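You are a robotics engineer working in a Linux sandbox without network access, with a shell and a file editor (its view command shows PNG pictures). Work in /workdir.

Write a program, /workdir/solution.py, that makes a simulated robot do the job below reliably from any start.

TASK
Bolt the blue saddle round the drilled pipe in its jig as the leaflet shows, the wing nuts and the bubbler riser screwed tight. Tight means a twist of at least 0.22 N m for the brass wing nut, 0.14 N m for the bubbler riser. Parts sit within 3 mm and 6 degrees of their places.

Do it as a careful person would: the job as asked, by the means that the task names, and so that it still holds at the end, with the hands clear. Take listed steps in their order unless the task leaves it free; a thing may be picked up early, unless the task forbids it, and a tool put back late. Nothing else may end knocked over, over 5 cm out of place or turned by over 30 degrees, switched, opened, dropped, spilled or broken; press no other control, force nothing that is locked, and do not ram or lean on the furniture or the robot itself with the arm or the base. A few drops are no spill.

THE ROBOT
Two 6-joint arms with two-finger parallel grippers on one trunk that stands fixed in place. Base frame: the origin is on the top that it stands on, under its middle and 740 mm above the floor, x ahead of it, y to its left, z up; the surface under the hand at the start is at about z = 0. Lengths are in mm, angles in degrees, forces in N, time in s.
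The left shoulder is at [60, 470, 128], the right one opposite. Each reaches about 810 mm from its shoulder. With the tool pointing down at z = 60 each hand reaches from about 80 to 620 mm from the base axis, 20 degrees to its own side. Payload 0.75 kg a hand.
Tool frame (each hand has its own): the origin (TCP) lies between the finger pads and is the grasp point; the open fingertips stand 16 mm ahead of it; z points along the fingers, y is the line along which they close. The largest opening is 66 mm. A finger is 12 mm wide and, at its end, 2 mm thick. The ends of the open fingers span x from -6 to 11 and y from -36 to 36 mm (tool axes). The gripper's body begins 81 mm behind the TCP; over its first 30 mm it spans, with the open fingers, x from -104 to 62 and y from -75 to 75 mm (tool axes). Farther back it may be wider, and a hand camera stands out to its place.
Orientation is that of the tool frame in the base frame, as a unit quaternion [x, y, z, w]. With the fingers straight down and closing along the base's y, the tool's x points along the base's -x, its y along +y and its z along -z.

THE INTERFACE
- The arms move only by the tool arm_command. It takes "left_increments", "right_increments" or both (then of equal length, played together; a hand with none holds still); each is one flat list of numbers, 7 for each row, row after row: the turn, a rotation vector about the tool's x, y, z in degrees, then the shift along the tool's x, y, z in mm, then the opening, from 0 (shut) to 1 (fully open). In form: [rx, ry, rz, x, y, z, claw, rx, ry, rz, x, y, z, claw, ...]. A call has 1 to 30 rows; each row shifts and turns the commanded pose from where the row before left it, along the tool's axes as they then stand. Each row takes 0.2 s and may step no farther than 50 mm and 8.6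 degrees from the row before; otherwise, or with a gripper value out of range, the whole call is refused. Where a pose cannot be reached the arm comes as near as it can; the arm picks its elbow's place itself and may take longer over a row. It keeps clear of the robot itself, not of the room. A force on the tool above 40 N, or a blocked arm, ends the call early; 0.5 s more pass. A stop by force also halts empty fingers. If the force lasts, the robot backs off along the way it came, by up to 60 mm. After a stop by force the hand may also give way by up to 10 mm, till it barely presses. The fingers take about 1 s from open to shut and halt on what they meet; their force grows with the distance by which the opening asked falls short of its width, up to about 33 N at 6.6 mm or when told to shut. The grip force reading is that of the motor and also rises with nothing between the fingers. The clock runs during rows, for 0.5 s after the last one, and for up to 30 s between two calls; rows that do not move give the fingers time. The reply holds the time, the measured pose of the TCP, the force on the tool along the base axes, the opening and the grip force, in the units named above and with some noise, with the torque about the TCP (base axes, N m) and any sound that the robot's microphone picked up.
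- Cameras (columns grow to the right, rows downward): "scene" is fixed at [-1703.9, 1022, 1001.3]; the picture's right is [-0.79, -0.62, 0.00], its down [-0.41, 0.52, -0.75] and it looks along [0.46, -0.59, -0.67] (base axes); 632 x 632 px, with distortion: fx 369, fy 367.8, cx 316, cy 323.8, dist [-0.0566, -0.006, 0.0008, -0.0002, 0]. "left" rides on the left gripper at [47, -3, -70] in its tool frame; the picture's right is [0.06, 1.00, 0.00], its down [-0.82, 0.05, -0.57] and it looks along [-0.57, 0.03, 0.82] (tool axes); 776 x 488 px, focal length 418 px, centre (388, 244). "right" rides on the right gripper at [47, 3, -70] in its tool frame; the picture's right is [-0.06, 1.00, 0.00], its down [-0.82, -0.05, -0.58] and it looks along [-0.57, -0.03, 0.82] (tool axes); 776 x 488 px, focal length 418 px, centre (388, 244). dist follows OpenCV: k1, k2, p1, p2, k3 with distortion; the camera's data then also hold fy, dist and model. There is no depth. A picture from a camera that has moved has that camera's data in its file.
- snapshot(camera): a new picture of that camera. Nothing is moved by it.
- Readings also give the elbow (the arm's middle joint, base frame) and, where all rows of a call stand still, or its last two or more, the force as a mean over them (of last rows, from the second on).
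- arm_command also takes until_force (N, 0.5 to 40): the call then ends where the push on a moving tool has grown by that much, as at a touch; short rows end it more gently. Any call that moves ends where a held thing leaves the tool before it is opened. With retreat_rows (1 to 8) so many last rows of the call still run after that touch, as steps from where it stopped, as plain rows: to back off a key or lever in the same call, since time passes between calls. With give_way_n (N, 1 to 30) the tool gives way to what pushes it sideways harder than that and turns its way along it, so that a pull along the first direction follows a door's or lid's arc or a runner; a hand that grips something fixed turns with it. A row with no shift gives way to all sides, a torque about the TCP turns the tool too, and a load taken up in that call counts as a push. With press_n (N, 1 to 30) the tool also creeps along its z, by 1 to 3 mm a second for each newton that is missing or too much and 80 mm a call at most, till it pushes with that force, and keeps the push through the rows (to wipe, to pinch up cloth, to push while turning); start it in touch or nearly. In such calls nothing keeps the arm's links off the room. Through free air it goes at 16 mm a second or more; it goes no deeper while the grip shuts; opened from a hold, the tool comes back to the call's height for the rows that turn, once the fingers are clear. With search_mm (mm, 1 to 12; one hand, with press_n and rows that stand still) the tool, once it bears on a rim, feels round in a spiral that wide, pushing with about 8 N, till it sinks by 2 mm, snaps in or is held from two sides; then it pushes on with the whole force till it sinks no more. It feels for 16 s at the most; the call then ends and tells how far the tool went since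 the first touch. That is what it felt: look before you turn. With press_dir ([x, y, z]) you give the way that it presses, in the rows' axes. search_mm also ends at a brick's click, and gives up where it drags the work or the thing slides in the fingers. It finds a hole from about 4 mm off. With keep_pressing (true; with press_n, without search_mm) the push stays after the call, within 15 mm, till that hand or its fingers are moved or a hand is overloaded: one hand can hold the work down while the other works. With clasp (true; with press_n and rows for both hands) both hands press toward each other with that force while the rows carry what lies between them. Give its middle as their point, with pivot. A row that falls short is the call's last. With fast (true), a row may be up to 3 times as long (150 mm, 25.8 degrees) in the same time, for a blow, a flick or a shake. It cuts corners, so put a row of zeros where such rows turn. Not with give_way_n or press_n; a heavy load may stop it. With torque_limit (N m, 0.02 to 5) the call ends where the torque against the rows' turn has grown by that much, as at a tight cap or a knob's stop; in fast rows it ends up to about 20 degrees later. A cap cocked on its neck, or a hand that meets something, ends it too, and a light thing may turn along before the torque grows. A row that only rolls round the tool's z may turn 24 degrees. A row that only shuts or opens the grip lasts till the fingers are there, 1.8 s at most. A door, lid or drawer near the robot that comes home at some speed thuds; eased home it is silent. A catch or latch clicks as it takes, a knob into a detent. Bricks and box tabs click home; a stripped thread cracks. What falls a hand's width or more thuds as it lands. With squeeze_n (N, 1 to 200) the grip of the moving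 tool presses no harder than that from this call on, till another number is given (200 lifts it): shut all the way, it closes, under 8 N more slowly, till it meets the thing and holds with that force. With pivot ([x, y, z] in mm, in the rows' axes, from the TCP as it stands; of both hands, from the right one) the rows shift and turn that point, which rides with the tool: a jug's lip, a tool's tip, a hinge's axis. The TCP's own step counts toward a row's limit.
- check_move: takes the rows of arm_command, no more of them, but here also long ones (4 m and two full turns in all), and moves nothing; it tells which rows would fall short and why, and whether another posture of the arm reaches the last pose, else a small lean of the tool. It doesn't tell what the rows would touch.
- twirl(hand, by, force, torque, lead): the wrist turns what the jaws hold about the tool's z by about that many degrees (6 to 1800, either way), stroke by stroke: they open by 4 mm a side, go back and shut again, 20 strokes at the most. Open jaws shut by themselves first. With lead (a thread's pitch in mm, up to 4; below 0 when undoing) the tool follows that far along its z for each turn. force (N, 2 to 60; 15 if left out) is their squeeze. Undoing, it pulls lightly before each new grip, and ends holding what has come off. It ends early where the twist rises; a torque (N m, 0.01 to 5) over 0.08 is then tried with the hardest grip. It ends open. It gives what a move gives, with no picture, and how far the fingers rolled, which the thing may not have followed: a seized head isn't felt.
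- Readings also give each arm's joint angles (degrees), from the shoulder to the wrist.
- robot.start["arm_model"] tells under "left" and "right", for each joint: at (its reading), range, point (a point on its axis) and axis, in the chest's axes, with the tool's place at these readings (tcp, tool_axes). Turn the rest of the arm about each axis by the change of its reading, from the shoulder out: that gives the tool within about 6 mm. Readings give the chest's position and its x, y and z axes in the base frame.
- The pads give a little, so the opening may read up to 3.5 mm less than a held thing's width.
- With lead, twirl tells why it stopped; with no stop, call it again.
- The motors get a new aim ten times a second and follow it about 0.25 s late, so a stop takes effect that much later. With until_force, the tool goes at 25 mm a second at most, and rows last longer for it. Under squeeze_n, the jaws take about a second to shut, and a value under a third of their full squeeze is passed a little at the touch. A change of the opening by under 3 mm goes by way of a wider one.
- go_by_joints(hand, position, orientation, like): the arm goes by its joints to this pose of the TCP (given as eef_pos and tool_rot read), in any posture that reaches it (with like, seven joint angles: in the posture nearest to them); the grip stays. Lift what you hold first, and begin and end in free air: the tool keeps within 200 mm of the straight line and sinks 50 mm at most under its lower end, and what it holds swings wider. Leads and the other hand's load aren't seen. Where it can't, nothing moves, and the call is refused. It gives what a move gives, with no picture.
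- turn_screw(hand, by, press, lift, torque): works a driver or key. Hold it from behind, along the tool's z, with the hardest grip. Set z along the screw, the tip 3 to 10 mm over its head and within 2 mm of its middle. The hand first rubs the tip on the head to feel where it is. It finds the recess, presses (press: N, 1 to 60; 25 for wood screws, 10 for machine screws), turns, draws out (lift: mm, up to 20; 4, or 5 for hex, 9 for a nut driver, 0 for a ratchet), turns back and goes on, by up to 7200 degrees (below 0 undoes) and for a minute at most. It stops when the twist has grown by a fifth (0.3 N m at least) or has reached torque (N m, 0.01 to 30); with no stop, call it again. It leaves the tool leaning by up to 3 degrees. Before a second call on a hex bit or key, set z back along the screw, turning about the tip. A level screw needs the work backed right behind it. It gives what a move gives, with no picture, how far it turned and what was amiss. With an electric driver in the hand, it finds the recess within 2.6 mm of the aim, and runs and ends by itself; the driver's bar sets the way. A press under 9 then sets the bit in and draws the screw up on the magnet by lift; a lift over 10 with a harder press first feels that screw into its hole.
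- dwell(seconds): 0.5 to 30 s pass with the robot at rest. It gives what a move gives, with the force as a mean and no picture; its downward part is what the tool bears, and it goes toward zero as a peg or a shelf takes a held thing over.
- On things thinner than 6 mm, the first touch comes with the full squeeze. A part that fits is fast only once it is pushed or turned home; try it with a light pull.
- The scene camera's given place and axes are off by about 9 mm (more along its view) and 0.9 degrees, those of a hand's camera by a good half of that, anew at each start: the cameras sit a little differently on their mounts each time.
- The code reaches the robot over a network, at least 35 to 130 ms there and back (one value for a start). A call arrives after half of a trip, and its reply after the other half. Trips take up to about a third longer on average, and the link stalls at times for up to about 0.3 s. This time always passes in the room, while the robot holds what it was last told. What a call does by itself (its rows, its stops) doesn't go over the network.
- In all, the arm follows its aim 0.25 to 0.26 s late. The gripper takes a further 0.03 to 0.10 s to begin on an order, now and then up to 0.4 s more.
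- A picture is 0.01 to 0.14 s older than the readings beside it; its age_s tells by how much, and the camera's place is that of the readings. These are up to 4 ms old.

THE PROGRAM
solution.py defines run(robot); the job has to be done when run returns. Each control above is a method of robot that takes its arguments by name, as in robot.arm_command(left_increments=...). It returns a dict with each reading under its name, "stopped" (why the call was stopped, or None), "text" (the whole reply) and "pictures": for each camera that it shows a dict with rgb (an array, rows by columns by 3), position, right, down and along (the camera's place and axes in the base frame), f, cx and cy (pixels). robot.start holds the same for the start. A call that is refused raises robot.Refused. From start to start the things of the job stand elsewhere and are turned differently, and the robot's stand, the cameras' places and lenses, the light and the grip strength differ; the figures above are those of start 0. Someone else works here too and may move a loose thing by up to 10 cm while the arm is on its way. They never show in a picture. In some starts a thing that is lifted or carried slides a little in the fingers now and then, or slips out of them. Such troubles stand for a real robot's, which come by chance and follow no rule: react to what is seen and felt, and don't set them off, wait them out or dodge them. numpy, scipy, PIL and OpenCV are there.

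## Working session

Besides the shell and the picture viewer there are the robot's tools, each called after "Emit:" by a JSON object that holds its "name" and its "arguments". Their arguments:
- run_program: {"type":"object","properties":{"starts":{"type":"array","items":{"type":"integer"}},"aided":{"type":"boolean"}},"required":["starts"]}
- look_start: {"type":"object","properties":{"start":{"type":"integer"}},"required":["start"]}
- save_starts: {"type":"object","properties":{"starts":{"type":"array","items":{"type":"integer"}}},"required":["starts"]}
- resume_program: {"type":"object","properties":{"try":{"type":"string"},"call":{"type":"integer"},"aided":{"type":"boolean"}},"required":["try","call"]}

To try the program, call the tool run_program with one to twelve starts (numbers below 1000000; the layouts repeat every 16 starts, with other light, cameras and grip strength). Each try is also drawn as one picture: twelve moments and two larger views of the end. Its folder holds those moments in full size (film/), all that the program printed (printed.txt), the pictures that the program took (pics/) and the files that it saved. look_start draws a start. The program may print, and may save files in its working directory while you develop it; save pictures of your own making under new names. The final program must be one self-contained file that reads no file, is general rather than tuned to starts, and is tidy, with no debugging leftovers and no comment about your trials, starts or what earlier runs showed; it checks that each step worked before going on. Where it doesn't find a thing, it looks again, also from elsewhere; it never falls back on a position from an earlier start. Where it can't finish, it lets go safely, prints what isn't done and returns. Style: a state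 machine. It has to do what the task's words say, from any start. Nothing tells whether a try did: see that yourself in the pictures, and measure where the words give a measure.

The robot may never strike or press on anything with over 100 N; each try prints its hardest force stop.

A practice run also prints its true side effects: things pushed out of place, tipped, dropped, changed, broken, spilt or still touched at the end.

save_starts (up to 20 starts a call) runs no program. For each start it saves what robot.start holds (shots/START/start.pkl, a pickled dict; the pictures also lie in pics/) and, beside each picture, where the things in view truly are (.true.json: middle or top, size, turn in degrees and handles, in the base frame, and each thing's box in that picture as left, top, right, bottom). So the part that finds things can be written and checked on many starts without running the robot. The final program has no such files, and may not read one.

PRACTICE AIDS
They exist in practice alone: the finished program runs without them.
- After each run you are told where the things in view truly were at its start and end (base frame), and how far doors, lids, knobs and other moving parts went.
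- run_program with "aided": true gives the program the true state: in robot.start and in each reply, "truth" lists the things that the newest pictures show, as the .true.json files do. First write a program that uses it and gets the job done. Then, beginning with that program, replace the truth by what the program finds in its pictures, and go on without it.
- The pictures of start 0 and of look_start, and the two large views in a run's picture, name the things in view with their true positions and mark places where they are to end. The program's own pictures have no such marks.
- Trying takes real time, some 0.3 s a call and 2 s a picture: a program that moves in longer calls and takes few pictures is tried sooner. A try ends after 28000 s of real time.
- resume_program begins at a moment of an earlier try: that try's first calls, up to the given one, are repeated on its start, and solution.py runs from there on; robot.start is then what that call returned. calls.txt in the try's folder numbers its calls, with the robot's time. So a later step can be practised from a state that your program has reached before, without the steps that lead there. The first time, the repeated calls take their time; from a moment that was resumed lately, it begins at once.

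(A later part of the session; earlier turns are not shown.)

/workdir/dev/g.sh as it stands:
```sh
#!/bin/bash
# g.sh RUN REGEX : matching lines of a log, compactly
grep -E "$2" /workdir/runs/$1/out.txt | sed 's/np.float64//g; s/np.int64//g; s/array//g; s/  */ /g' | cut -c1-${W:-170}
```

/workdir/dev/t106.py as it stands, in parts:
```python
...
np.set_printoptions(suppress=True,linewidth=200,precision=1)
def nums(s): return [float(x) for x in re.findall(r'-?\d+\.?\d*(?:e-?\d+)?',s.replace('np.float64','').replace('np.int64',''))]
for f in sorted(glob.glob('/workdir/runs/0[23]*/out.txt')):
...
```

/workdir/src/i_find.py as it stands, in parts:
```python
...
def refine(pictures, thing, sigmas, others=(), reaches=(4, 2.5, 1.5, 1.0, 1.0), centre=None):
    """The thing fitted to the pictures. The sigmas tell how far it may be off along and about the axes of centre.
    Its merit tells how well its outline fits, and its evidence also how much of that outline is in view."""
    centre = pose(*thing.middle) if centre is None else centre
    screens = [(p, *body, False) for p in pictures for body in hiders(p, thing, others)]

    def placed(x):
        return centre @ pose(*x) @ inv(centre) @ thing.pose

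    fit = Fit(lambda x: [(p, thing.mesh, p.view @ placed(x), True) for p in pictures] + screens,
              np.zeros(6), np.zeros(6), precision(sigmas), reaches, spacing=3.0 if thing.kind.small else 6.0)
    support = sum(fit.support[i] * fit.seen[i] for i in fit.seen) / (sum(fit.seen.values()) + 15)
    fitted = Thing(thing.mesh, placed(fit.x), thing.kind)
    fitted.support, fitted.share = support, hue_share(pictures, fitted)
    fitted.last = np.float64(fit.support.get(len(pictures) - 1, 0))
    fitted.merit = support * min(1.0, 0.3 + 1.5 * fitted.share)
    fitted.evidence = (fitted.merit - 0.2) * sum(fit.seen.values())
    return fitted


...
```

Emit:
{"name": "run_program", "arguments": {"starts": [1040,1041,1042,1043,1044,1045,1046,1047], "aided": true}}

```text
start 1040: the program ran to its end; ended at 648 s after 495 calls; force stops 2, the hardest at 55 N; side effects: none; picture: runs/037_start1040/film.png
truly, at the start (base frame, mm): lower saddle half middle [94.0, -146.0, 10.0], turned 149.0 degrees; drilled pipe middle [470.0, -127.0, 17.0], turned 90.0 degrees; saddle outlet middle [212.0, -448.0, 22.0], turned 105.0 degrees; brass wing nut middle [330.0, -552.0, 12.0], turned 142.0 degrees; bubbler riser middle [434.0, -507.0, 44.0], turned -47.0 degrees; torn diaphragm middle [440.0, 330.0, 16.0], turned -90.0 degrees; valve leaflet middle [629.0, 460.0, 133.0], turned -90.0 degrees; green valve bonnet middle [350.0, 650.0, 29.0], turned -90.0 degrees; tray middle [380.0, 225.0, 12.0], turned -90.0 degrees; new diaphragm middle [270.0, 245.0, 16.0], turned -90.0 degrees; test gauge middle [245.0, -600.0, 44.0], turned -90.0 degrees; pipe rest middle [425.0, -190.0, 11.0], turned -90.0 degrees; washer board middle [376.0, 119.0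, 8.0], turned -90.0 degrees; saddle leaflet middle [607.0, -191.0, 133.0], turned -91.0 degrees; pump parts board middle [160.0, -600.0, 10.0], turned -90.0 degrees
truly, at the end (base frame, mm): lower saddle half middle [300.0, -191.0, 36.0], turned 91.0 degrees; drilled pipe middle [300.0, -191.0, 48.0], turned 91.0 degrees; orange grommet middle [427.0, -405.0, 48.0], turned 137.0 degrees; saddle outlet middle [427.0, -404.0, 22.0], turned 71.0 degrees; bubbler riser middle [434.0, -507.0, 44.0], turned -47.0 degrees; torn diaphragm middle [440.0, 330.0, 16.0], turned -90.0 degrees; pipe rest middle [425.0, -190.0, 11.0], turned -90.0 degrees; valve leaflet middle [629.0, 460.0, 133.0], turned -90.0 degrees; green valve bonnet middle [350.0, 650.0, 29.0], turned -90.0 degrees; test gauge middle [245.0, -600.0, 44.0], turned -90.0 degrees; saddle leaflet middle [607.0, -191.0, 133.0], turned -91.0 degrees; check spring middle [185.0, -573.0, 17.0], turned -90.0 degrees; tray middle [380.0, 225.0, 12.0], turned -90.0 degrees; new diaphragm middle [270.0, 245.0, 16.0], turned -90.0 degrees; pump parts board middle [160.0, -600.0, 10.0], turned -90.0 degrees; check ball middle [130.0, -573.0, 17.0], turned -90.0 degrees
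Not done: grommet, saddle outlet, washer, washer, wing nut, wing nut, bubbler riser - the grommet can't be set down as it is held
The part in the hand could not be set down with care: the grommet can't be set down as it is held
 cpu 127

start 1041: the program ran to its end; ended at 873 s after 595 calls; force stops 0; side effects: none; picture: runs/037_start1041/film.png
truly, at the start (base frame, mm): lower saddle half middle [136.0, -19.0, 10.0], turned -175.0 degrees; drilled pipe middle [414.0, -262.0, 25.0], turned -110.0 degrees; saddle outlet middle [393.0, -480.0, 22.0], turned -105.0 degrees; brass wing nut middle [309.0, -370.0, 12.0], turned 51.0 degrees; bubbler riser middle [178.0, -307.0, 44.0], turned 5.0 degrees; valve leaflet middle [629.0, 460.0, 133.0], turned -90.0 degrees; pipe rest middle [413.0, -261.0, 11.0], turned -110.0 degrees; torn diaphragm middle [440.0, 330.0, 16.0], turned -90.0 degrees; green valve bonnet middle [350.0, 650.0, 29.0], turned -90.0 degrees; saddle leaflet middle [610.0, -227.0, 133.0], turned -93.0 degrees; tray middle [380.0, 225.0, 12.0], turned -90.0 degrees; test gauge middle [245.0, -600.0, 44.0], turned -90.0 degrees
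truly, at the end (base frame, mm): drilled pipe middle [300.0, -190.0, 48.0], turned -90.0 degrees; saddle outlet middle [300.0, -190.0, 72.0], turned -90.0 degrees; saddle bolt middle [260.0, -190.0, 52.0], turned -39.0 degrees; saddle washer middle [261.0, -190.0, 56.0], turned 142.0 degrees; brass wing nut middle [260.0, -190.0, 68.0], turned 4.0 degrees; bubbler riser middle [300.0, -189.0, 127.0], turned 152.0 degrees; valve leaflet middle [629.0, 460.0, 133.0], turned -90.0 degrees; torn diaphragm middle [440.0, 330.0, 16.0], turned -90.0 degrees; pipe rest middle [414.0, -261.0, 11.0], turned -110.0 degrees; green valve bonnet middle [350.0, 650.0, 29.0], turned -90.0 degrees; saddle leaflet middle [610.0, -227.0, 133.0], turned -93.0 degrees; tray middle [380.0, 225.0, 12.0], turned -90.0 degrees; washer board middle [203.0, 118.0, 8.0], turned -95.0 degrees
>> finish None 872.0
Done: the saddle is bolted round the pipe; the wing nuts and the riser are tight.
 cpu 87

start 1042: the program ran to its end; ended at 1064 s after 752 calls; force stops 0; side effects: none; picture: runs/037_start1042/film.png
truly, at the start (base frame, mm): lower saddle half middle [182.0, 92.0, 10.0], turned 134.0 degrees; drilled pipe middle [429.0, -124.0, 25.0], turned -97.0 degrees; orange grommet middle [422.0, 98.0, 19.0], turned -56.0 degrees; saddle outlet middle [140.0, -306.0, 22.0], turned 106.0 degrees; saddle bolt middle [384.0, 15.0, 15.0], turned -9.0 degrees; saddle bolt middle [450.0, -327.0, 15.0], turned 166.0 degrees; brass wing nut middle [498.0, -419.0, 12.0], turned -3.0 degrees; brass wing nut middle [358.0, -414.0, 12.0], turned 123.0 degrees; bubbler riser middle [228.0, -453.0, 44.0], turned -104.0 degrees; torn diaphragm middle [440.0, 330.0,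 16.0], turned -90.0 degrees; green valve bonnet middle [350.0, 650.0, 29.0], turned -90.0 degrees; valve leaflet middle [629.0, 460.0, 133.0], turned -90.0 degrees; tray middle [380.0, 225.0, 12.0], turned -90.0 degrees; washer board middle [338.0, 113.0, 8.0], turned -92.0 degrees; test gauge middle [245.0, -600.0, 44.0], turned -90.0 degrees; pipe rest middle [428.0, -124.0, 11.0], turned -97.0 degrees
truly, at the end (base frame, mm): drilled pipe middle [300.0, -190.0, 49.0], turned -90.0 degrees; saddle outlet middle [300.0, -190.0, 72.0], turned 90.0 degrees; saddle bolt middle [260.0, -190.0, 51.0], turned -36.0 degrees; saddle washer middle [260.0, -190.0, 56.0], turned -177.0 degrees; brass wing nut middle [260.0, -190.0, 69.0], turned -30.0 degrees; bubbler riser middle [300.0, -190.0, 127.0], turned 96.0 degrees; torn diaphragm middle [440.0, 330.0, 16.0], turned -90.0 degrees; valve leaflet middle [629.0, 460.0, 133.0], turned -90.0 degrees; green valve bonnet middle [350.0, 650.0, 29.0], turned -90.0 degrees; tray middle [380.0, 225.0, 12.0], turned -90.0 degrees; pipe rest middle [428.0, -124.0, 11.0], turned -97.0 degrees; saddle leaflet middle [608.0, -164.0, 133.0], turned -90.0 degrees; washer board middle [338.0, 113.0, 8.0], turned -93.0 degrees
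>> finish None 1062.7
Done: the saddle is bolted round the pipe; the wing nuts and the riser are tight.
 cpu 123

start 1043: the program ran to its end; ended at 1034 s after 616 calls; force stops 0; side effects: none; picture: runs/037_start1043/film.png
truly, at the start (base frame, mm): lower saddle half middle [181.0, -78.0, 10.0], turned -146.0 degrees; drilled pipe middle [429.0, -213.0, 25.0], turned -90.0 degrees; saddle outlet middle [471.0, -483.0, 22.0], turned 173.0 degrees; saddle bolt middle [380.0, -56.0, 15.0], turned -34.0 degrees; brass wing nut middle [425.0, -370.0, 12.0], turned -131.0 degrees; brass wing nut middle [326.0, -433.0, 12.0], turned -179.0 degrees; bubbler riser middle [154.0, -176.0, 44.0], turned 144.0 degrees; valve leaflet middle [629.0, 460.0, 133.0], turned -90.0 degrees; torn diaphragm middle [440.0, 330.0, 16.0], turned -90.0 degrees; green valve bonnet middle [350.0, 650.0, 29.0], turned -90.0 degrees; test gauge middle [245.0, -600.0, 44.0], turned -90.0 degrees; pipe rest middle [428.0, -213.0, 11.0], turned -90.0 degrees; tray middle [380.0, 225.0, 12.0], turned -90.0 degrees; pump parts board middle [160.0, -600.0, 10.0], turned -90.0 degrees
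truly, at the end (base frame, mm): drilled pipe middle [299.0, -189.0, 49.0], turned -90.0 degrees; saddle outlet middle [299.0, -190.0, 72.0], turned -90.0 degrees; saddle washer middle [260.0, -189.0, 56.0], turned -124.0 degrees; saddle bolt middle [260.0, -190.0, 51.0], turned -96.0 degrees; brass wing nut middle [260.0, -190.0, 69.0], turned 146.0 degrees; bubbler riser middle [299.0, -190.0, 127.0], turned -77.0 degrees; valve leaflet middle [629.0, 460.0, 133.0], turned -90.0 degrees; torn diaphragm middle [440.0, 330.0, 16.0], turned -90.0 degrees; pipe rest middle [429.0, -212.0, 11.0], turned -90.0 degrees; green valve bonnet middle [350.0, 650.0, 29.0], turned -90.0 degrees; tray middle [380.0, 225.0, 12.0], turned -90.0 degrees; saddle leaflet middle [595.0, -53.0, 133.0], turned -83.0 degrees; washer board middle [364.0, 71.0, 8.0], turned -98.0 degrees
>> finish None 1033.2
Done: the saddle is bolted round the pipe; the wing nuts and the riser are tight.
 cpu 159

start 1044: the program ran to its end; ended at 850 s after 560 calls; force stops 0; side effects: none; picture: runs/037_start1044/film.png
truly, at the start (base frame, mm): lower saddle half middle [152.0, -136.0, 10.0], turned -28.0 degrees; drilled pipe middle [420.0, -174.0, 25.0], turned -91.0 degrees; saddle outlet middle [509.0, -514.0, 22.0], turned -5.0 degrees; saddle bolt middle [374.0, 23.0, 15.0], turned 39.0 degrees; saddle bolt middle [357.0, -440.0, 15.0], turned -18.0 degrees; bubbler riser middle [359.0, -493.0, 44.0], turned -151.0 degrees; torn diaphragm middle [440.0, 330.0, 16.0], turned -90.0 degrees; green valve bonnet middle [350.0, 650.0, 29.0], turned -90.0 degrees; valve leaflet middle [629.0, 460.0, 133.0], turned -90.0 degrees; tray middle [380.0, 225.0, 12.0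], turned -90.0 degrees; new diaphragm middle [270.0, 245.0, 16.0], turned -90.0 degrees; pipe rest middle [419.0, -174.0, 11.0], turned -91.0 degrees; washer board middle [352.0, 119.0, 8.0], turned -87.0 degrees; test gauge middle [245.0, -600.0, 44.0], turned -90.0 degrees
truly, at the end (base frame, mm): drilled pipe middle [300.0, -191.0, 48.0], turned -90.0 degrees; saddle outlet middle [300.0, -191.0, 72.0], turned 90.0 degrees; saddle bolt middle [260.0, -190.0, 51.0], turned 84.0 degrees; saddle washer middle [259.0, -190.0, 56.0], turned 102.0 degrees; brass wing nut middle [260.0, -190.0, 69.0], turned 153.0 degrees; bubbler riser middle [300.0, -191.0, 127.0], turned 57.0 degrees; torn diaphragm middle [440.0, 330.0, 16.0], turned -90.0 degrees; green valve bonnet middle [350.0, 650.0, 29.0], turned -90.0 degrees; valve leaflet middle [629.0, 460.0, 133.0], turned -90.0 degrees; tray middle [380.0, 225.0, 12.0], turned -90.0 degrees; pipe rest middle [420.0, -174.0, 11.0], turned -91.0 degrees; new diaphragm middle [270.0, 245.0, 16.0], turned -90.0 degrees; saddle leaflet middle [607.0, -117.0, 133.0], turned -87.0 degrees; washer board middle [352.0, 119.0, 8.0], turned -87.0 degrees
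>> finish None 848.5
Done: the saddle is bolted round the pipe; the wing nuts and the riser are tight.
 cpu 89

start 1045: the program ran to its end; ended at 916 s after 700 calls; force stops 0; side effects: none; picture: runs/037_start1045/film.png
truly, at the start (base frame, mm): lower saddle half middle [160.0, -40.0, 10.0], turned 0.0 degrees; drilled pipe middle [420.0, -96.0, 25.0], turned -91.0 degrees; orange grommet middle [437.0, 110.0, 10.0], turned -111.0 degrees; saddle outlet middle [109.0, -263.0, 22.0], turned 24.0 degrees; saddle bolt middle [291.0, 44.0, 15.0], turned 32.0 degrees; saddle washer middle [285.0, 107.0, 17.0], turned -93.0 degrees; saddle washer middle [340.0, 104.0, 17.0], turned -93.0 degrees; brass wing nut middle [373.0, -227.0, 12.0], turned 98.0 degrees; brass wing nut middle [344.0, -354.0, 12.0], turned -157.0 degrees; bubbler riser middle [450.0, -431.0, 44.0], turned 168.0 degrees; washer board middle [340.0, 104.0, 8.0], turned -93.0 degrees; pipe rest middle [419.0, -96.0, 11.0], turned -91.0 degrees; test gauge middle [245.0, -600.0, 44.0], turned -90.0 degrees; tray middle [380.0, 225.0, 12.0], turned -90.0 degrees; saddle leaflet middle [578.0, -156.0, 133.0], turned -90.0 degrees; pump parts board middle [160.0, -600.0, 10.0], turned -90.0 degrees
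truly, at the end (base frame, mm): drilled pipe middle [299.0, -191.0, 48.0], turned -90.0 degrees; orange grommet middle [299.0, -190.0, 67.0], turned 143.0 degrees; saddle outlet middle [298.0, -190.0, 72.0], turned 90.0 degrees; saddle bolt middle [260.0, -190.0, 51.0], turned 30.0 degrees; saddle washer middle [259.0, -190.0, 54.0], turned 124.0 degrees; saddle washer middle [339.0, -190.0, 58.0], turned 60.0 degrees; brass wing nut middle [318.0, -506.0, 12.0], turned 91.0 degrees; brass wing nut middle [344.0, -354.0, 12.0], turned -157.0 degrees; bubbler riser middle [450.0, -431.0, 44.0], turned 168.0 degrees; test gauge middle [245.0, -600.0, 44.0], turned -90.0 degrees; pump parts board middle [160.0, -600.0, 10.0], turned -90.0 degrees; valve leaflet middle [629.0, 460.0, 133.0], turned -90.0 degrees; orange barrel seal middle [75.0, -600.0, 18.0], turned -90.0 degrees; green valve bonnet middle [350.0, 650.0, 29.0], turned -90.0 degrees; pump leaflet middle [459.0, -835.0, 133.0], turned -90.0 degrees; brass check cap middle [70.0, -710.0, 10.0], turned -90.0 degrees
>> give_up wing nut 913.1
Not done: wing nut, wing nut, bubbler riser - the fingers do not get round the wing nut
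 cpu 172

start 1046: the program ran to its end; ended at 938 s after 585 calls; force stops 0; side effects: none; picture: runs/037_start1046/film.png
truly, at the start (base frame, mm): lower saddle half middle [188.0, 27.0, 10.0], turned -164.0 degrees; drilled pipe middle [406.0, -179.0, 25.0], turned -99.0 degrees; saddle outlet middle [449.0, -410.0, 22.0], turned -152.0 degrees; saddle bolt middle [483.0, -156.0, 15.0], turned -158.0 degrees; bubbler riser middle [211.0, -418.0, 44.0], turned -61.0 degrees; valve leaflet middle [629.0, 460.0, 133.0], turned -90.0 degrees; torn diaphragm middle [440.0, 330.0, 16.0], turned -90.0 degrees; green valve bonnet middle [350.0, 650.0, 29.0], turned -90.0 degrees; test gauge middle [245.0, -600.0, 44.0], turned -90.0 degrees; saddle leaflet middle [624.0, -267.0, 133.0], turned -91.0 degrees; tray middle [380.0, 225.0, 12.0], turned -90.0 degrees; new diaphragm middle [270.0, 245.0, 16.0], turned -90.0 degrees; pipe rest middle [405.0, -179.0, 11.0], turned -99.0 degrees; pump parts board middle [160.0, -600.0, 10.0], turned -90.0 degrees
truly, at the end (base frame, mm): drilled pipe middle [300.0, -190.0, 49.0], turned -90.0 degrees; saddle outlet middle [300.0, -190.0, 72.0], turned -90.0 degrees; saddle washer middle [260.0, -190.0, 56.0], turned 144.0 degrees; saddle bolt middle [260.0, -190.0, 51.0], turned -96.0 degrees; brass wing nut middle [260.0, -190.0, 69.0], turned 141.0 degrees; bubbler riser middle [300.0, -189.0, 127.0], turned 131.0 degrees; pipe rest middle [405.0, -179.0, 11.0], turned -99.0 degrees; valve leaflet middle [629.0, 460.0, 133.0], turned -90.0 degrees; torn diaphragm middle [440.0, 330.0, 16.0], turned -90.0 degrees; green valve bonnet middle [350.0, 650.0, 29.0], turned -90.0 degrees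; tray middle [380.0, 225.0, 12.0], turned -90.0 degrees; new diaphragm middle [270.0, 245.0, 16.0], turned -90.0 degrees; saddle leaflet middle [624.0, -267.0, 133.0], turned -91.0 degrees; washer board middle [421.0, 68.0, 8.0], turned -110.0 degrees
>> finish None 936.6
Done: the saddle is bolted round the pipe; the wing nuts and the riser are tight.
 cpu 113

start 1047: the program ran to its end; ended at 979 s after 629 calls; force stops 0; side effects: none; picture: runs/037_start1047/film.png
truly, at the start (base frame, mm): lower saddle half middle [87.0, -248.0, 10.0], turned 23.0 degrees; drilled pipe middle [393.0, -198.0, 25.0], turned -91.0 degrees; saddle outlet middle [204.0, -435.0, 22.0], turned -122.0 degrees; saddle washer middle [261.0, -17.0, 17.0], turned -55.0 degrees; saddle bolt middle [326.0, -80.0, 15.0], turned -86.0 degrees; saddle washer middle [306.0, 15.0, 17.0], turned -55.0 degrees; brass wing nut middle [307.0, -425.0, 12.0], turned 136.0 degrees; brass wing nut middle [264.0, -598.0, 12.0], turned 64.0 degrees; bubbler riser middle [323.0, -316.0, 44.0], turned 13.0 degrees; valve leaflet middle [579.0, 410.0, 133.0], turned -90.0 degrees; green valve bonnet middle [300.0, 600.0, 29.0], turned -90.0 degrees; torn diaphragm middle [390.0, 280.0, 16.0], turned -90.0 degrees; tray middle [330.0, 175.0, 12.0], turned -90.0 degrees; new diaphragm middle [220.0, 195.0, 16.0], turned -90.0 degrees; pipe rest middle [392.0, -198.0, 11.0], turned -91.0 degrees; saddle leaflet middle [568.0, -362.0, 133.0], turned -88.0 degrees
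truly, at the end (base frame, mm): drilled pipe middle [250.0, -241.0, 49.0], turned 90.0 degrees; saddle outlet middle [250.0, -240.0, 73.0], turned -90.0 degrees; saddle bolt middle [210.0, -240.0, 51.0], turned -96.0 degrees; saddle washer middle [210.0, -240.0, 56.0], turned -146.0 degrees; brass wing nut middle [210.0, -240.0, 69.0], turned -173.0 degrees; bubbler riser middle [250.0, -240.0, 128.0], turned -160.0 degrees; valve leaflet middle [579.0, 410.0, 133.0], turned -90.0 degrees; green valve bonnet middle [300.0, 600.0, 29.0], turned -90.0 degrees; torn diaphragm middle [390.0, 280.0, 16.0], turned -90.0 degrees; pipe rest middle [392.0, -198.0, 11.0], turned -91.0 degrees; tray middle [330.0, 175.0, 12.0], turned -90.0 degrees; new diaphragm middle [220.0, 195.0, 16.0], turned -90.0 degrees; washer board middle [306.0, 15.0, 8.0], turned -55.0 degrees; saddle leaflet middle [568.0, -362.0, 133.0], turned -88.0 degrees
>> finish None 977.7
Done: the saddle is bolted round the pipe; the wing nuts and the riser are tight.
 cpu 153
```

```bash
cd /workdir; W=200 dev/g.sh 037_start1040 '^>>|TROUBLE|grip |found|rest|==' | head -90
```

```text
>> park_left None 0.0
>> survey None 0.0
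 found pipe [(([ 465.97, -120.93, 16.79, 0. , 0. , 90.27]), (0.91))]
 found saddle outlet [(([ 211.12, -445.64, -0.37, -0.1 , -0.07, 105.15]), (0.84))]
 found lower saddle half [(([ 90.41, -143.12, -0.92, -0.37, -0.01, 149.58]), (0.79))]
 found washer board [(([369.77, 125.57, -1.31, 0.41, 0.23, -89.98]), (0.88))]
 found bubbler riser [(([ 433.9 , -501.05, -0.14, -0.03, 0.02, -2.2 ]), (0.82))]
 found grommet [(([141.51, 138.72, -0.71, 0.04, 0.05, 2.37]), (0.78))]
 found wing nut [(([ 330.95, -548.15, -0.8 , -0.03, -0.04, 142.24]), (0.86)), (([ 166.9 , -261.64, -0.62, 0.09, -0. , 30.84]), (0.82))]
 found bolt [(([325.22, 9.62, -1.59, -0.03, -0.06, 34.8 ]), (0.67)), (([256.35, 171.71, -1.26, 0.03, 0.01, 0.82]), (0.56))]
 found washer [(([369.6 , 125.22, 15.19, 0.04, -0.01, 0.34]), (0.75)), (([314.49, 125.47, 14.81, 0.04, -0.01, 0.86]), (0.73))]
 found pipe rest [(([ 421.91, -184.07, -1.28, 0.07, -0.28, 90.66]), (0.84))]
>> choose None 67.3
== choose bolt @ call 49 shot 20
>> fetch bolt 67.3
 grip bolt 0.5 (([ 0., 0., 24.]), ([2.5, 0. , 9. ]), ((90), (0), (0), (0)))
>> fit bolt 90.6
>> check bolt 109.6
>> choose bolt 109.6
== choose bolt @ call 75 shot 27
>> fetch bolt 109.6
 grip bolt 5.4 (([ 0., 0., 24.]), ([2.5, 0. , 9. ]), ((60), (-36), (0), (0)))
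>> fit bolt 126.7
>> check bolt 148.9
>> choose bolt 148.9
== choose lower saddle half @ call 108 shot 34
>> fetch lower saddle half 148.9
 grip lower saddle half 1.0 (([0. , 0. , 3.5]), ([ 2.5, 0. , 14. ]), ((-90), (0), (0), (0)))
>> fit lower saddle half 165.6
TROUBLE the lower saddle half is not in the hand
>> recover lower saddle half 168.8
>> choose lower saddle half 172.5
== choose lower saddle half @ call 130 shot 37
>> review lower saddle half 172.5
>> check bolt 172.5
>> choose bolt 172.5
== choose lower saddle half @ call 131 shot 38
>> fetch lower saddle half 172.5
>> find lower saddle half 172.5
 found lower saddle half [(([ 152.39, -174.96, -0.36, 0.03, -0.14, 147.01]), 0, (0.88))]
>> fetch lower saddle half 197.7
 grip lower saddle half 0.6 (([0. , 0. , 3.5]), ([ 2.5, 0. , 14. ]), ((-90), (0), (0), (0)))
>> fit lower saddle half 209.7
>> check lower saddle half 229.5
>> choose lower saddle half 229.5
== choose pipe @ call 180 shot 51
>> fetch pipe 229.5
 grip pipe 10.2 (([-20., 0., 0.]), ([ 2.5, 0. , 11.5]), ((0), (0), (0), (0)))
>> fit pipe 242.5
>> check pipe 265.5
>> choose pipe 265.5
== choose grommet @ call 209 shot 58
>> true_pipe grommet 265.5
>> choose grommet 269.2
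== choose grommet @ call 212 shot 59
>> fetch grommet 269.2
 grip grommet 2.4 (([ 0. , 0. , 17.5]), ([ 2.5, 0. , 11.5]), ((105), (-24), (0), (0)))
TROUBLE the grommet is not where it was
>> recover grommet 277.5
>> choose grommet 280.1
== choose grommet @ call 222 shot 60
>> fetch grommet 280.1
>> find grommet 280.1
 found grommet [(([ 137.77, 89.62, 2.69, 19.38, 68.66, -142.45]), 52, (0.75))]
>> fetch grommet 308.5
 grip grommet 3.5 (([ 0. , 0. , 17.5]), ([ 2.5, 0. , 11.5]), ((227.70604271090016), (36.0), (0.0), (0.0)))
>> fit grommet 325.6
>> check grommet 351.3
>> choose grommet 359.8
== choose saddle outlet @ call 290 shot 76
>> true_pipe saddle outlet 359.8
>> choose saddle outlet 365.0
== choose saddle outlet @ call 293 shot 77
>> fetch saddle outlet 365.0
 grip saddle outlet 1.6 (([ 0., 0., 37.]), ([2.5, 0. , 8. ]), ((285), (12), (0), (0)))
>> fit saddle outlet 379.4
TROUBLE the saddle outlet does not go in
>> recover saddle outlet 485.6
>> set_down saddle outlet 487.9
 rest [ 413.39 -401.31 0. 0. 0. 74.83] 3.91248236030638e-06
>> choose saddle outlet 498.5
== choose saddle outlet @ call 417 shot 90
>> review saddle outlet 498.5
>> check grommet 498.5
TROUBLE the grommet sits badly
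>> recover grommet 506.4
>> choose grommet 511.3
== choose grommet @ call 426 shot 93
>> review grommet 511.3
>> check pipe 511.3
```

```bash
cd /workdir; W=200 dev/g.sh 037_start1045 '^>>|TROUBLE|grip |found|rest|==' | head -130
```

```text
>> park_left None 0.0
>> survey None 0.0
 found pipe [(([ 422.79, -100.9 , 24.15, 1.59, 1.54, 88.04]), (0.94))]
 found saddle outlet [(([ 110.26, -265.39, -0.78, 0.02, 0.02, 24.03]), (0.83))]
 found lower saddle half [(([162.87, -42.05, -1.05, -0.07, -0.26, -0.31]), (0.89))]
 found washer board [(([344.36, 99.31, -0.8 , 0.05, -0.08, -93.53]), (0.87))]
 found bubbler riser [(([ 450.16, -435.55, 0.29, 0.12, -0.11, 0.83]), (0.63))]
 found grommet [(([ 75.93, -601.08, 7.78, 0.02, -0. , 0.28]), (0.6))]
 found wing nut [(([ 344.87, -358.54, -0.14, 0.01, -0.12, 23.19]), (0.85)), (([ 375.22, -231.56, -0.68, -0.01, -0.03, 97.03]), (0.75))]
 found bolt [(([ 181.52, -184.06, -1.51, 0.05, 0.01, 40.88]), (0.85)), (([295.02, 39.94, -1.05, 0.05, -0.06, 1.6 ]), (0.79))]
 found washer [(([344.2 , 99.33, 15.52, 0.04, -0.05, 0.62]), (0.84)), (([289.15, 102.68, 15.54, 0.02, -0.01, -2.16]), (0.81))]
>> choose None 71.2
== choose bolt @ call 50 shot 20
>> fetch bolt 71.2
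 grip bolt 0.0 (([ 0., 0., 24.]), ([2.5, 0. , 9. ]), ((30), (0), (0), (0)))
>> fit bolt 94.5
>> check bolt 116.1
>> choose bolt 116.1
== choose bolt @ call 79 shot 27
>> fetch bolt 116.1
 grip bolt 0.6 (([ 0., 0., 24.]), ([2.5, 0. , 9. ]), ((60), (-12), (0), (0)))
>> fit bolt 128.8
>> check bolt 152.6
>> choose bolt 152.6
== choose lower saddle half @ call 110 shot 34
>> fetch lower saddle half 152.6
 grip lower saddle half 1.2 (([0. , 0. , 3.5]), ([ 2.5, 0. , 14. ]), ((90), (0), (0), (0)))
>> fit lower saddle half 166.6
>> check lower saddle half 188.6
>> choose lower saddle half 188.6
== choose pipe @ call 146 shot 41
>> fetch pipe 188.6
 grip pipe 3.0 (([0., 0., 0.]), ([ 2.5, 0. , 11.5]), ((0), (0), (0), (0)))
>> fit pipe 201.3
>> check pipe 246.4
>> choose pipe 246.4
== choose grommet @ call 197 shot 51
>> true_pipe grommet 246.4
>> choose grommet 249.8
== choose grommet @ call 200 shot 52
>> fetch grommet 249.8
 grip grommet 2.4 (([ 0. , 0. , 17.5]), ([ 2.5, 0. , 11.5]), ((285), (24), (0), (0)))
TROUBLE the grommet is not where it was
>> recover grommet 260.5
>> choose grommet 263.1
== choose grommet @ call 210 shot 53
>> fetch grommet 263.1
>> find grommet 263.1
 found grommet []
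 found grommet [(([433.13, 105.09, 2.31, -16.92, 51.1 , -36.15]), 53, (0.72))]
>> fetch grommet 342.9
 grip grommet inf None
 grip grommet 24.7 (([ 0. , 0. , 17.5]), ([ 2.5, 0. , 11.5]), ((-112.17833363279115), (72.0), (0.0), (0.0)))
>> set_down grommet 362.9
 rest [ 316.59 -519.59 4.59 -56.38 11.9 19.35] 57.31888868939649
>> choose grommet 378.9
== choose grommet @ call 291 shot 79
>> fetch grommet 378.9
>> find grommet 378.9
 found grommet [(([ 318.61, -521.3 , 4.11, -49.22, 20.98, 34.83]), 53, (0.77))]
>> fetch grommet 401.8
 grip grommet 2.9 (([ 0. , 0. , 17.5]), ([ 2.5, 0. , 11.5]), ((48.14654182006774), (-30.0), (0.0), (0.0)))
>> fit grommet 418.2
>> check grommet 449.5
>> choose grommet 449.5
== choose saddle outlet @ call 357 shot 93
>> true_pipe saddle outlet 449.5
TROUBLE the pipe does not lie true
>> recover saddle outlet 464.9
>> choose saddle outlet 467.2
== choose saddle outlet @ call 370 shot 94
>> review saddle outlet 467.2
>> check grommet 467.2
TROUBLE the grommet sits badly
>> recover grommet 474.9
>> choose grommet 479.5
== choose grommet @ call 379 shot 97
>> review grommet 479.5
>> check pipe 479.5
>> choose pipe 479.5
== choose grommet @ call 380 shot 98
>> true_pipe grommet 479.5
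TROUBLE the pipe does not lie true
>> recover grommet 495.1
>> choose grommet 497.4
== choose grommet @ call 393 shot 99
>> review grommet 497.4
>> check pipe 497.4
>> choose pipe 497.4
== choose grommet @ call 394 shot 100
>> true_pipe grommet 497.4
TROUBLE the pipe does not lie true
>> recover grommet 512.5
>> choose grommet 514.8
== choose grommet @ call 407 shot 101
>> review grommet 514.8
>> check pipe 514.8
>> choose pipe 514.8
== choose grommet @ call 408 shot 102
>> true_pipe grommet 514.8
>> choose grommet 518.6
== choose grommet @ call 411 shot 103
>> fetch grommet 518.6
 grip grommet inf None
 grip grommet 46.0 (([0. , 0. , 9.6]), ([ 2.5, 0. , 10.5]), ((283.93826704767656), (-132.0), (0.0), (0.0)))
>> set_down grommet 547.7
 rest [ 317.8 -500.96 14.3 112.34 17.82 -19.44] 112.84707234037039
 rest [ 318.01 -501.02 14.44 113.13 16.5 -20.02] 113.36319550765703
>> choose grommet 564.8
== choose grommet @ call 432 shot 107
>> fetch grommet 564.8
>> find grommet 564.8
 found grommet [(([ 318.62, -513.99, 15.01, -111.07, 35.28, 25.52]), 115, (0.67))]
>> fetch grommet 588.5
 grip grommet inf None
 grip grommet 25.0 (([ 0. , 0. , 17.5]), ([ 2.5, 0. , 11.5]), ((-127.69570444499342), (90.0), (0.0), (0.0)))
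>> set_down grommet 615.9
 rest [ 316.96 -519.9 5.3 -58.45 19.25 34.75] 60.478354822070195
 rest [ 317.22 -520.2 6.1 -62.32 19.41 35.4 ] 64.08969954149602
>> choose grommet 629.8
== choose grommet @ call 481 shot 117
>> fetch grommet 629.8
>> find grommet 629.8
 found grommet [(([ 317.8 , -520.94, 4.01, -50.92, 17.57, 40.6 ]), 53, (0.78))]
>> fetch grommet 652.5
 grip grommet 3.5 (([ 0. , 0. , 17.5]), ([ 2.5, 0. , 11.5]), ((-130.9251391464925), (36.0), (0.0), (0.0)))
>> fit grommet 668.9
>> check grommet 729.2
>> choose grommet 729.2
== choose saddle outlet @ call 565 shot 134
```

```bash
cd /workdir; awk '/@ call 222 shot 60/,0' runs/037_start1040/out.txt | sed 's/np.float64//g; s/np.int64//g; s/array//g; s/  */ /g' | cut -c1-210 | head -150
```

```text
== choose grommet @ call 222 shot 60
>> fetch grommet 280.1
>> find grommet 280.1
 hint grommet [ 137.58 89.58 2.73 25.83 62.87 -130.22] 53 0.76 0.85
 found grommet [(([ 137.77, 89.62, 2.69, 19.38, 68.66, -142.45]), 52, (0.75))]
>> fetch grommet 308.5
 grip grommet 3.5 (([ 0. , 0. , 17.5]), ([ 2.5, 0. , 11.5]), ((227.70604271090016), (36.0), (0.0), (0.0)))
 pick 16 True 0.66 0.68 [ 0.13 -0.54 0.92 0.32 -0.58 0.05]
 pick 2 True 0.65 0.6 [ 0.02 -0.16 0.03 0.04 0.08 -0.2 ]
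 arrived [ 0.42 0.17 2.23 -0.13 -0.2 0.26]
 settled [-0.23 0.78 0.04 0.21 -0.07 0.15]
 shut 12.3 33.6 [-1.03 0.77 0.25 0.23 -0.08 0.22]
 load 0.52 12.3 [-0. 0.33 0.35 -0.27 2.12 -2.11]
>> fit grommet 325.6
 load 0.62 12.2 [ 0.01 0.04 0.29 0.06 0.14 -0.17]
 seated pipe 0.93 0.93 [ 0.14 -0. -0.45 0.3 0. -0.01] [-0.8 1.37 47.03 -2.85 -2.9 89.98] [([299.0, -189.0, 48.0], 90.0, 4, [30.0, 66.0])]
 load 0.64 12.6 [-0.14 0.19 -0.09 -0.12 -0.56 -0.46]
 gate 8.5 (0, 0) [0. 0.] jig 0.8538099578963554 [ 0.22 0.14 10.54 -0.14 0.29 -0.5 ]
 at [ 0.36 0.13 5.02 -0.63 0.59 -0.44] [-1.9, -2.9, 0.5]
 load 0.63 12.6 [ 0.01 0.11 0.01 -0.05 -0.01 -0.4 ]
 gate 2.5 (0, 0) [0. 0.] jig 0.8537697577837968 [ 0.34 -0.15 4.34 -0.09 -0.32 -0.07]
 at [-0.4 -0.91 0.86 -0.68 0.22 0.02] [-1.8, -4.0, 2.0]
 load 0.64 12.6 [-0.01 -0.02 -0. 0.02 -0.13 0.24]
>> check grommet 351.3
 seated grommet 0.37 0.37 [-0.25 1.02 0.45 4.43 -2.06 0.03] [ -2.11 2.39 56.25 -3.31 -6.91 179.75] [([298.0, -190.0, 67.0], -42.0, 8, [54.0, 80.0])]
 seated grommet 0.8 0.8 [ 0.98 -1.06 -0.1 0.26 -8.03 -0.16] [ -0.9 0.3 55.7 -12.59 -0.29 179.29] [([298.0, -190.0, 67.0], -42.0, 8, [54.0, 80.0])]
 seated bolt 0.81 0.82 [ 0. 0.28 -0. 0.51 -0.06 -1.43] [-40.17 -0.23 34.88 -0.39 0.14 -4.77] [([260.0, -190.0, 51.0], 150.0, 0, [35.0, 66.0]), ([340.0, -190.0, 51.0], -29.0, 0, [35.0, 66.0])]
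 seated bolt 0.72 0.72 [-0.07 0.14 -0.01 -0.22 0.27 2.37] [ 39.45 -0.19 34.81 -0.43 0.08 -55.67] [([260.0, -190.0, 51.0], 150.0, 0, [35.0, 66.0]), ([340.0, -190.0, 51.0], -29.0, 0, [35.0, 66.0])]
>> choose grommet 359.8
== choose saddle outlet @ call 290 shot 76
>> true_pipe saddle outlet 359.8
 ink 0.062 0.0 68
 roll -2.476328742776829 1.3736813131452266 [([299.0, -189.0, 48.0], 90.0, 3, [30.0, 66.0])]
>> choose saddle outlet 365.0
== choose saddle outlet @ call 293 shot 77
>> fetch saddle outlet 365.0
 grip saddle outlet 1.6 (([ 0., 0., 37.]), ([2.5, 0. , 8. ]), ((285), (12), (0), (0)))
 pick 16 True 0.85 0.85 [-0.16 0.48 0.18 -0.06 0.09 -0.01]
 pick 2 True 0.8 0.78 [ 0.05 -0.05 0.02 0.04 0.07 0. ]
 arrived [ 0.79 0.4 2.23 -0.07 -0.17 0.24]
 settled [ 0.75 0.58 0.33 -0.27 0.15 0.37]
 shut 27.5 32.7 [ 0.78 0.7 0.24 -0.03 0.34 0.96]
 load 0.7 27.5 [-0.08 -0.13 -0.26 -0.03 -0.05 -0.08]
>> fit saddle outlet 379.4
 slid? 0.16 0.36 -70 314 [ -5.88 1.11 1.43 0.05 -12.68 -4.84]
 load 0.36 27.6 [ -5.88 1.11 1.43 0.05 -12.68 -4.84]
 load 0.6 27.7 [-2.01 -1.23 -2.76 1.21 -3.1 1.49]
 gate 16.9 (0, 0) 0 jig 0.7689207104506459 [-0.05 0.23 18.8 0.08 0.86 -0.01]
 at [-0.24 0.52 18.03 0.04 0.97 -0.13] [-2.5, -1.8, 10.4]
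 at [-1.7 0.78 16.24 -0.4 1.87 -0.03] [-3.3, -1.0, 17.6]
 load 0.71 27.3 [ 2.05 0.35 0.54 -1.08 3.62 0.75]
 gate 16.9 (0, 0) 0 jig 0.7762878392650105 [-0.09 0.36 18.58 -0.08 0.22 -0.06]
 at [-0.42 0.93 18.38 -0.25 0.67 -0.03] [-1.9, -1.0, 13.2]
 at [-2.42 1.28 17.16 -0.69 1.46 0.06] [-7.1, -5.3, 18.6]
 load 0.72 27.8 [ 0.6 -0.35 -0.02 0.2 0.7 0.92]
 gate 16.9 (0.8, 0) 0 jig 0.7683952832731429 [ 1.44 0.69 19.85 0.71 0.22 -0.32]
 at [ 0.38 0.77 18.32 0.57 0.57 -0.18] [-3.7, -1.7, 8.0]
 at [-0.53 1.05 16.73 0.14 1.1 -0.21] [-3.9, -3.2, 17.5]
 load 0.71 27.8 [ 2.67 0.22 0.89 -0.37 4.78 0.05]
 gate 16.9 (-0.8, 0) 0 jig 0.7278541890646613 [-1.15 0.03 17.93 -0.11 0.19 -0.12]
 at [-1.34 -0.07 17.72 -0.2 0.18 0.01] [-3.2, -1.9, 9.3]
 at [-3.65 0.29 16.66 -0.61 0.83 0.19] [-5.8, -3.2, 16.3]
 load 0.72 27.8 [ 0.24 -0.08 -0.1 0.01 0.22 0.23]
 gate 16.9 (0, 0.8) 0 jig 0.7845612042910393 [ 0.35 1.55 19.16 0.81 0.51 -0.28]
 at [-0.08 1.14 18.01 0.54 0.82 -0.24] [-3.8, -1.7, 9.7]
 at [-0.62 1.52 16.8 0.25 1.25 -0.19] [-4.8, -2.2, 17.6]
 load 0.74 27.8 [ 3.1 0.19 0.73 -0.33 5.38 0.13]
 gate 16.9 (0, -0.8) 0 jig 0.7971396376790661 [ 0.18 -0.34 19.14 0.14 0.28 -0.66]
 at [ 0.3 -0.24 18.46 0.13 0.39 -0.66] [-3.8, -3.0, 9.8]
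 at [-2.14 0.31 17.17 -0.17 0.94 -0.51] [-6.8, -4.4, 18.4]
 load 0.77 27.8 [ 0.74 -0.08 -0.14 0.09 1.04 0.21]
 gate 16.9 (1.4, 0) 0 jig 0.7848137480639532 [ 2.12 0.25 19.09 0.32 0.39 -0.92]
 at [ 2.44 0.46 17.08 -0.13 0.46 -0.63] [-5.0, -2.6, 9.8]
 at [ 3.76 1.47 15.9 -0.26 0.55 -0.61] [-4.1, -3.0, 14.5]
 load 0.57 27.8 [ 5.1 -0.02 -0.31 0.34 7.9 0.44]
 gate 16.9 (-1.4, 0) 0 jig 0.7698647306841637 [-1.53 0.46 18.9 0.1 0.16 -0.15]
 at [-1.53 0.66 18.61 0.1 0.16 -0.15] [-3.9, -2.0, 10.1]
 at [-3.38 1.61 17.08 -0.3 0.57 0.11] [-6.4, -3.8, 18.2]
TROUBLE the saddle outlet does not go in
>> recover saddle outlet 485.6
>> set_down saddle outlet 487.9
 rest [ 413.39 -401.31 0. 0. 0. 74.83] 3.91248236030638e-06
 load 0.65 27.8 [ 0.11 -0.39 0.22 0.24 0.67 -0.04]
>> choose saddle outlet 498.5
== choose saddle outlet @ call 417 shot 90
>> review saddle outlet 498.5
>> check grommet 498.5
 seated grommet 0.0 0.0 [ 0. 0. 0. 0. 0. -0.] [ -0.9 0.3 55.7 -12.59 -0.29 179.29] []
 seated grommet 0.48 0.48 [-16.26 0.45 9.98 158.6 36.61 68.71] [-17.15 0.92 65.68 -29.71 138.86 -6.34] [([287.0, -189.0, 61.0], -53.0, 51, [43.0, 80.0])]
TROUBLE the grommet sits badly
>> recover grommet 506.4
>> choose grommet 511.3
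== choose grommet @ call 426 shot 93
>> review grommet 511.3
>> check pipe 511.3
 seated pipe 0.79 0.79 [ 2.34 -0.17 -0.6 0.2 -0.71 -0.11] [ 1.54 1.18 46.44 -3.27 -3.61 89.84] [([301.0, -189.0, 48.0], 90.0, 43, [24.0, 72.0])]
 seated bolt 0.71 0.76 [ 0.89 0.42 -0.04 0.27 0.56 1.6 ] [-39.28 0.18 34.84 -0.13 0.7 -3.17] [([261.0, -190.0, 51.0], 150.0, 0, [35.0, 66.0]), ([340.0, -190.0, 51.0], -30.0, 0, [35.0, 66.0])]
 seated bolt 0.57 0.57 [ 0.96 0.13 0.03 -0.53 0.62 0.34] [ 40.41 -0.08 34.84 -1.22 0.4 -55.33] [([261.0, -190.0, 51.0], 150.0, 0, [35.0, 66.0]), ([340.0, -190.0, 51.0], -30.0, 0, [35.0, 66.0])]
>> choose pipe 511.3
== choose grommet @ call 427 shot 94
>> true_pipe grommet 511.3
 ink 0.082 0.0 68
 roll -42.027509029563774 1.1774264121697229 [([301.0, -189.0, 48.0], 90.0, 43, [24.0, 72.0])]
 along 1.227743594726583
TROUBLE the pipe does not lie true
>> recover grommet 531.0
>> choose grommet 533.4
== choose grommet @ call 440 shot 95
>> review grommet 533.4
>> check pipe 533.4
 seated pipe 0.87 0.87 [0.48 0. 0.1 0.2 0. 0.55] [ 0.48 1.23 47.7 0.16 -0.16 90.44] [([300.0, -189.0, 48.0], 91.0, 1, [31.0, 65.0])]
 seated bolt 0.0 0.0 [ 0. 0. 0. -0. 0. -0.] [-39.28 0.18 34.84 -0.13 0.7 -3.17] []
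 seated bolt 0.0 0.0 [-0. -0. 0. 0. -0. -0.] [ 40.41 -0.08 34.84 -1.22 0.4 -55.33] []
>> choose pipe 533.4
== choose grommet @ call 441 shot 96
>> true_pipe grommet 533.4
 ink 0.045 0.0 68
 roll -0.5531747409767078 1.2265397397919742 [([300.0, -189.0, 48.0], 91.0, 1, [31.0, 65.0])]
>> choose grommet 538.6
== choose grommet @ call 444 shot 97
>> fetch grommet 538.6
 grip grommet inf None
 grip grommet 51.7 (([0. , 0. , 9.6]), ([ 2.5, 0. , 14.5]), ((-40.506799709491446), (-138.0), (0.0), (0.0)))
 pick 16 True 0.17 0.24 [-0.36 0.88 0.52 -1.17 -0.39 -3.51]
TROUBLE the grommet is not where it was
>> recover grommet 553.5
>> choose grommet 557.6
== choose grommet @ call 449 shot 98
>> review grommet 557.6
>> check pipe 557.6
 seated pipe 0.79 0.79 [-1.16 -0.73 0.81 -0.17 7.81 0.29] [-0.69 0.51 48.5 6.26 6.04 90.56] [([300.0, -189.0, 48.0], 91.0, 1, [31.0, 65.0])]
 seated bolt 0.79 0.8 [-0.53 -0.23 -0.01 0.18 -0.84 0.46] [-39.81 -0.04 34.83 0.06 -0.14 -2.71] [([260.0, -190.0, 51.0], 150.0, 0, [35.0, 66.0]), ([340.0, -190.0, 51.0], -30.0, 0, [35.0, 66.0])]
 seated bolt 0.76 0.78 [-0.26 0.37 -0.08 0.41 -0.87 -0.36] [ 40.15 0.3 34.76 -0.43 -0.21 -55.7 ] [([260.0, -190.0, 51.0], 150.0, 0, [35.0, 66.0]), ([340.0, -190.0, 51.0], -30.0, 0, [35.0, 66.0])]
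>> choose pipe 557.6
== choose grommet @ call 450 shot 99
>> fetch grommet 557.6
>> find grommet 557.6
 hint grommet [ 296.51 -184.27 55.68 0.52 -8.59 -1.59] 9 0.78 0.86
 found grommet [(([ 294.02, -185.64, 74.44, -152.95, 73.61, -4.32]), 169, (0.76))]
>> fetch grommet 591.5
 grip grommet inf None
 grip grommet 47.0 (([0. , 0. , 9.6]), ([ 2.5, 0. , 10.5]), ((35.21086047071232), (-138.0), (0.0), (0.0)))
 pick 16 True 0.72 0.76 [ 0.06 0.33 0.74 -2.52 0.96 -1.04]
 pick 2 True 0.73 0.72 [ 0.29 0.31 0.54 -0.58 1.7 1.86]
 arrived [ 0.56 1.01 0.61 -0.08 0.16 0.09]
 settled [ 0.05 -0.41 -0.4 -0.27 0.18 0.16]
 shut 20.2 32.5 [ 0.06 -0.4 1.1 -0.09 0.21 0.24]
 load 0.7 20.2 [1.06 0.12 0.07 0.12 1.61 1.78]
>> set_down grommet 623.4
 rest [ 413.75 -392.02 15.86 64.52 119.75 -72.43] 118.68739091403432
```

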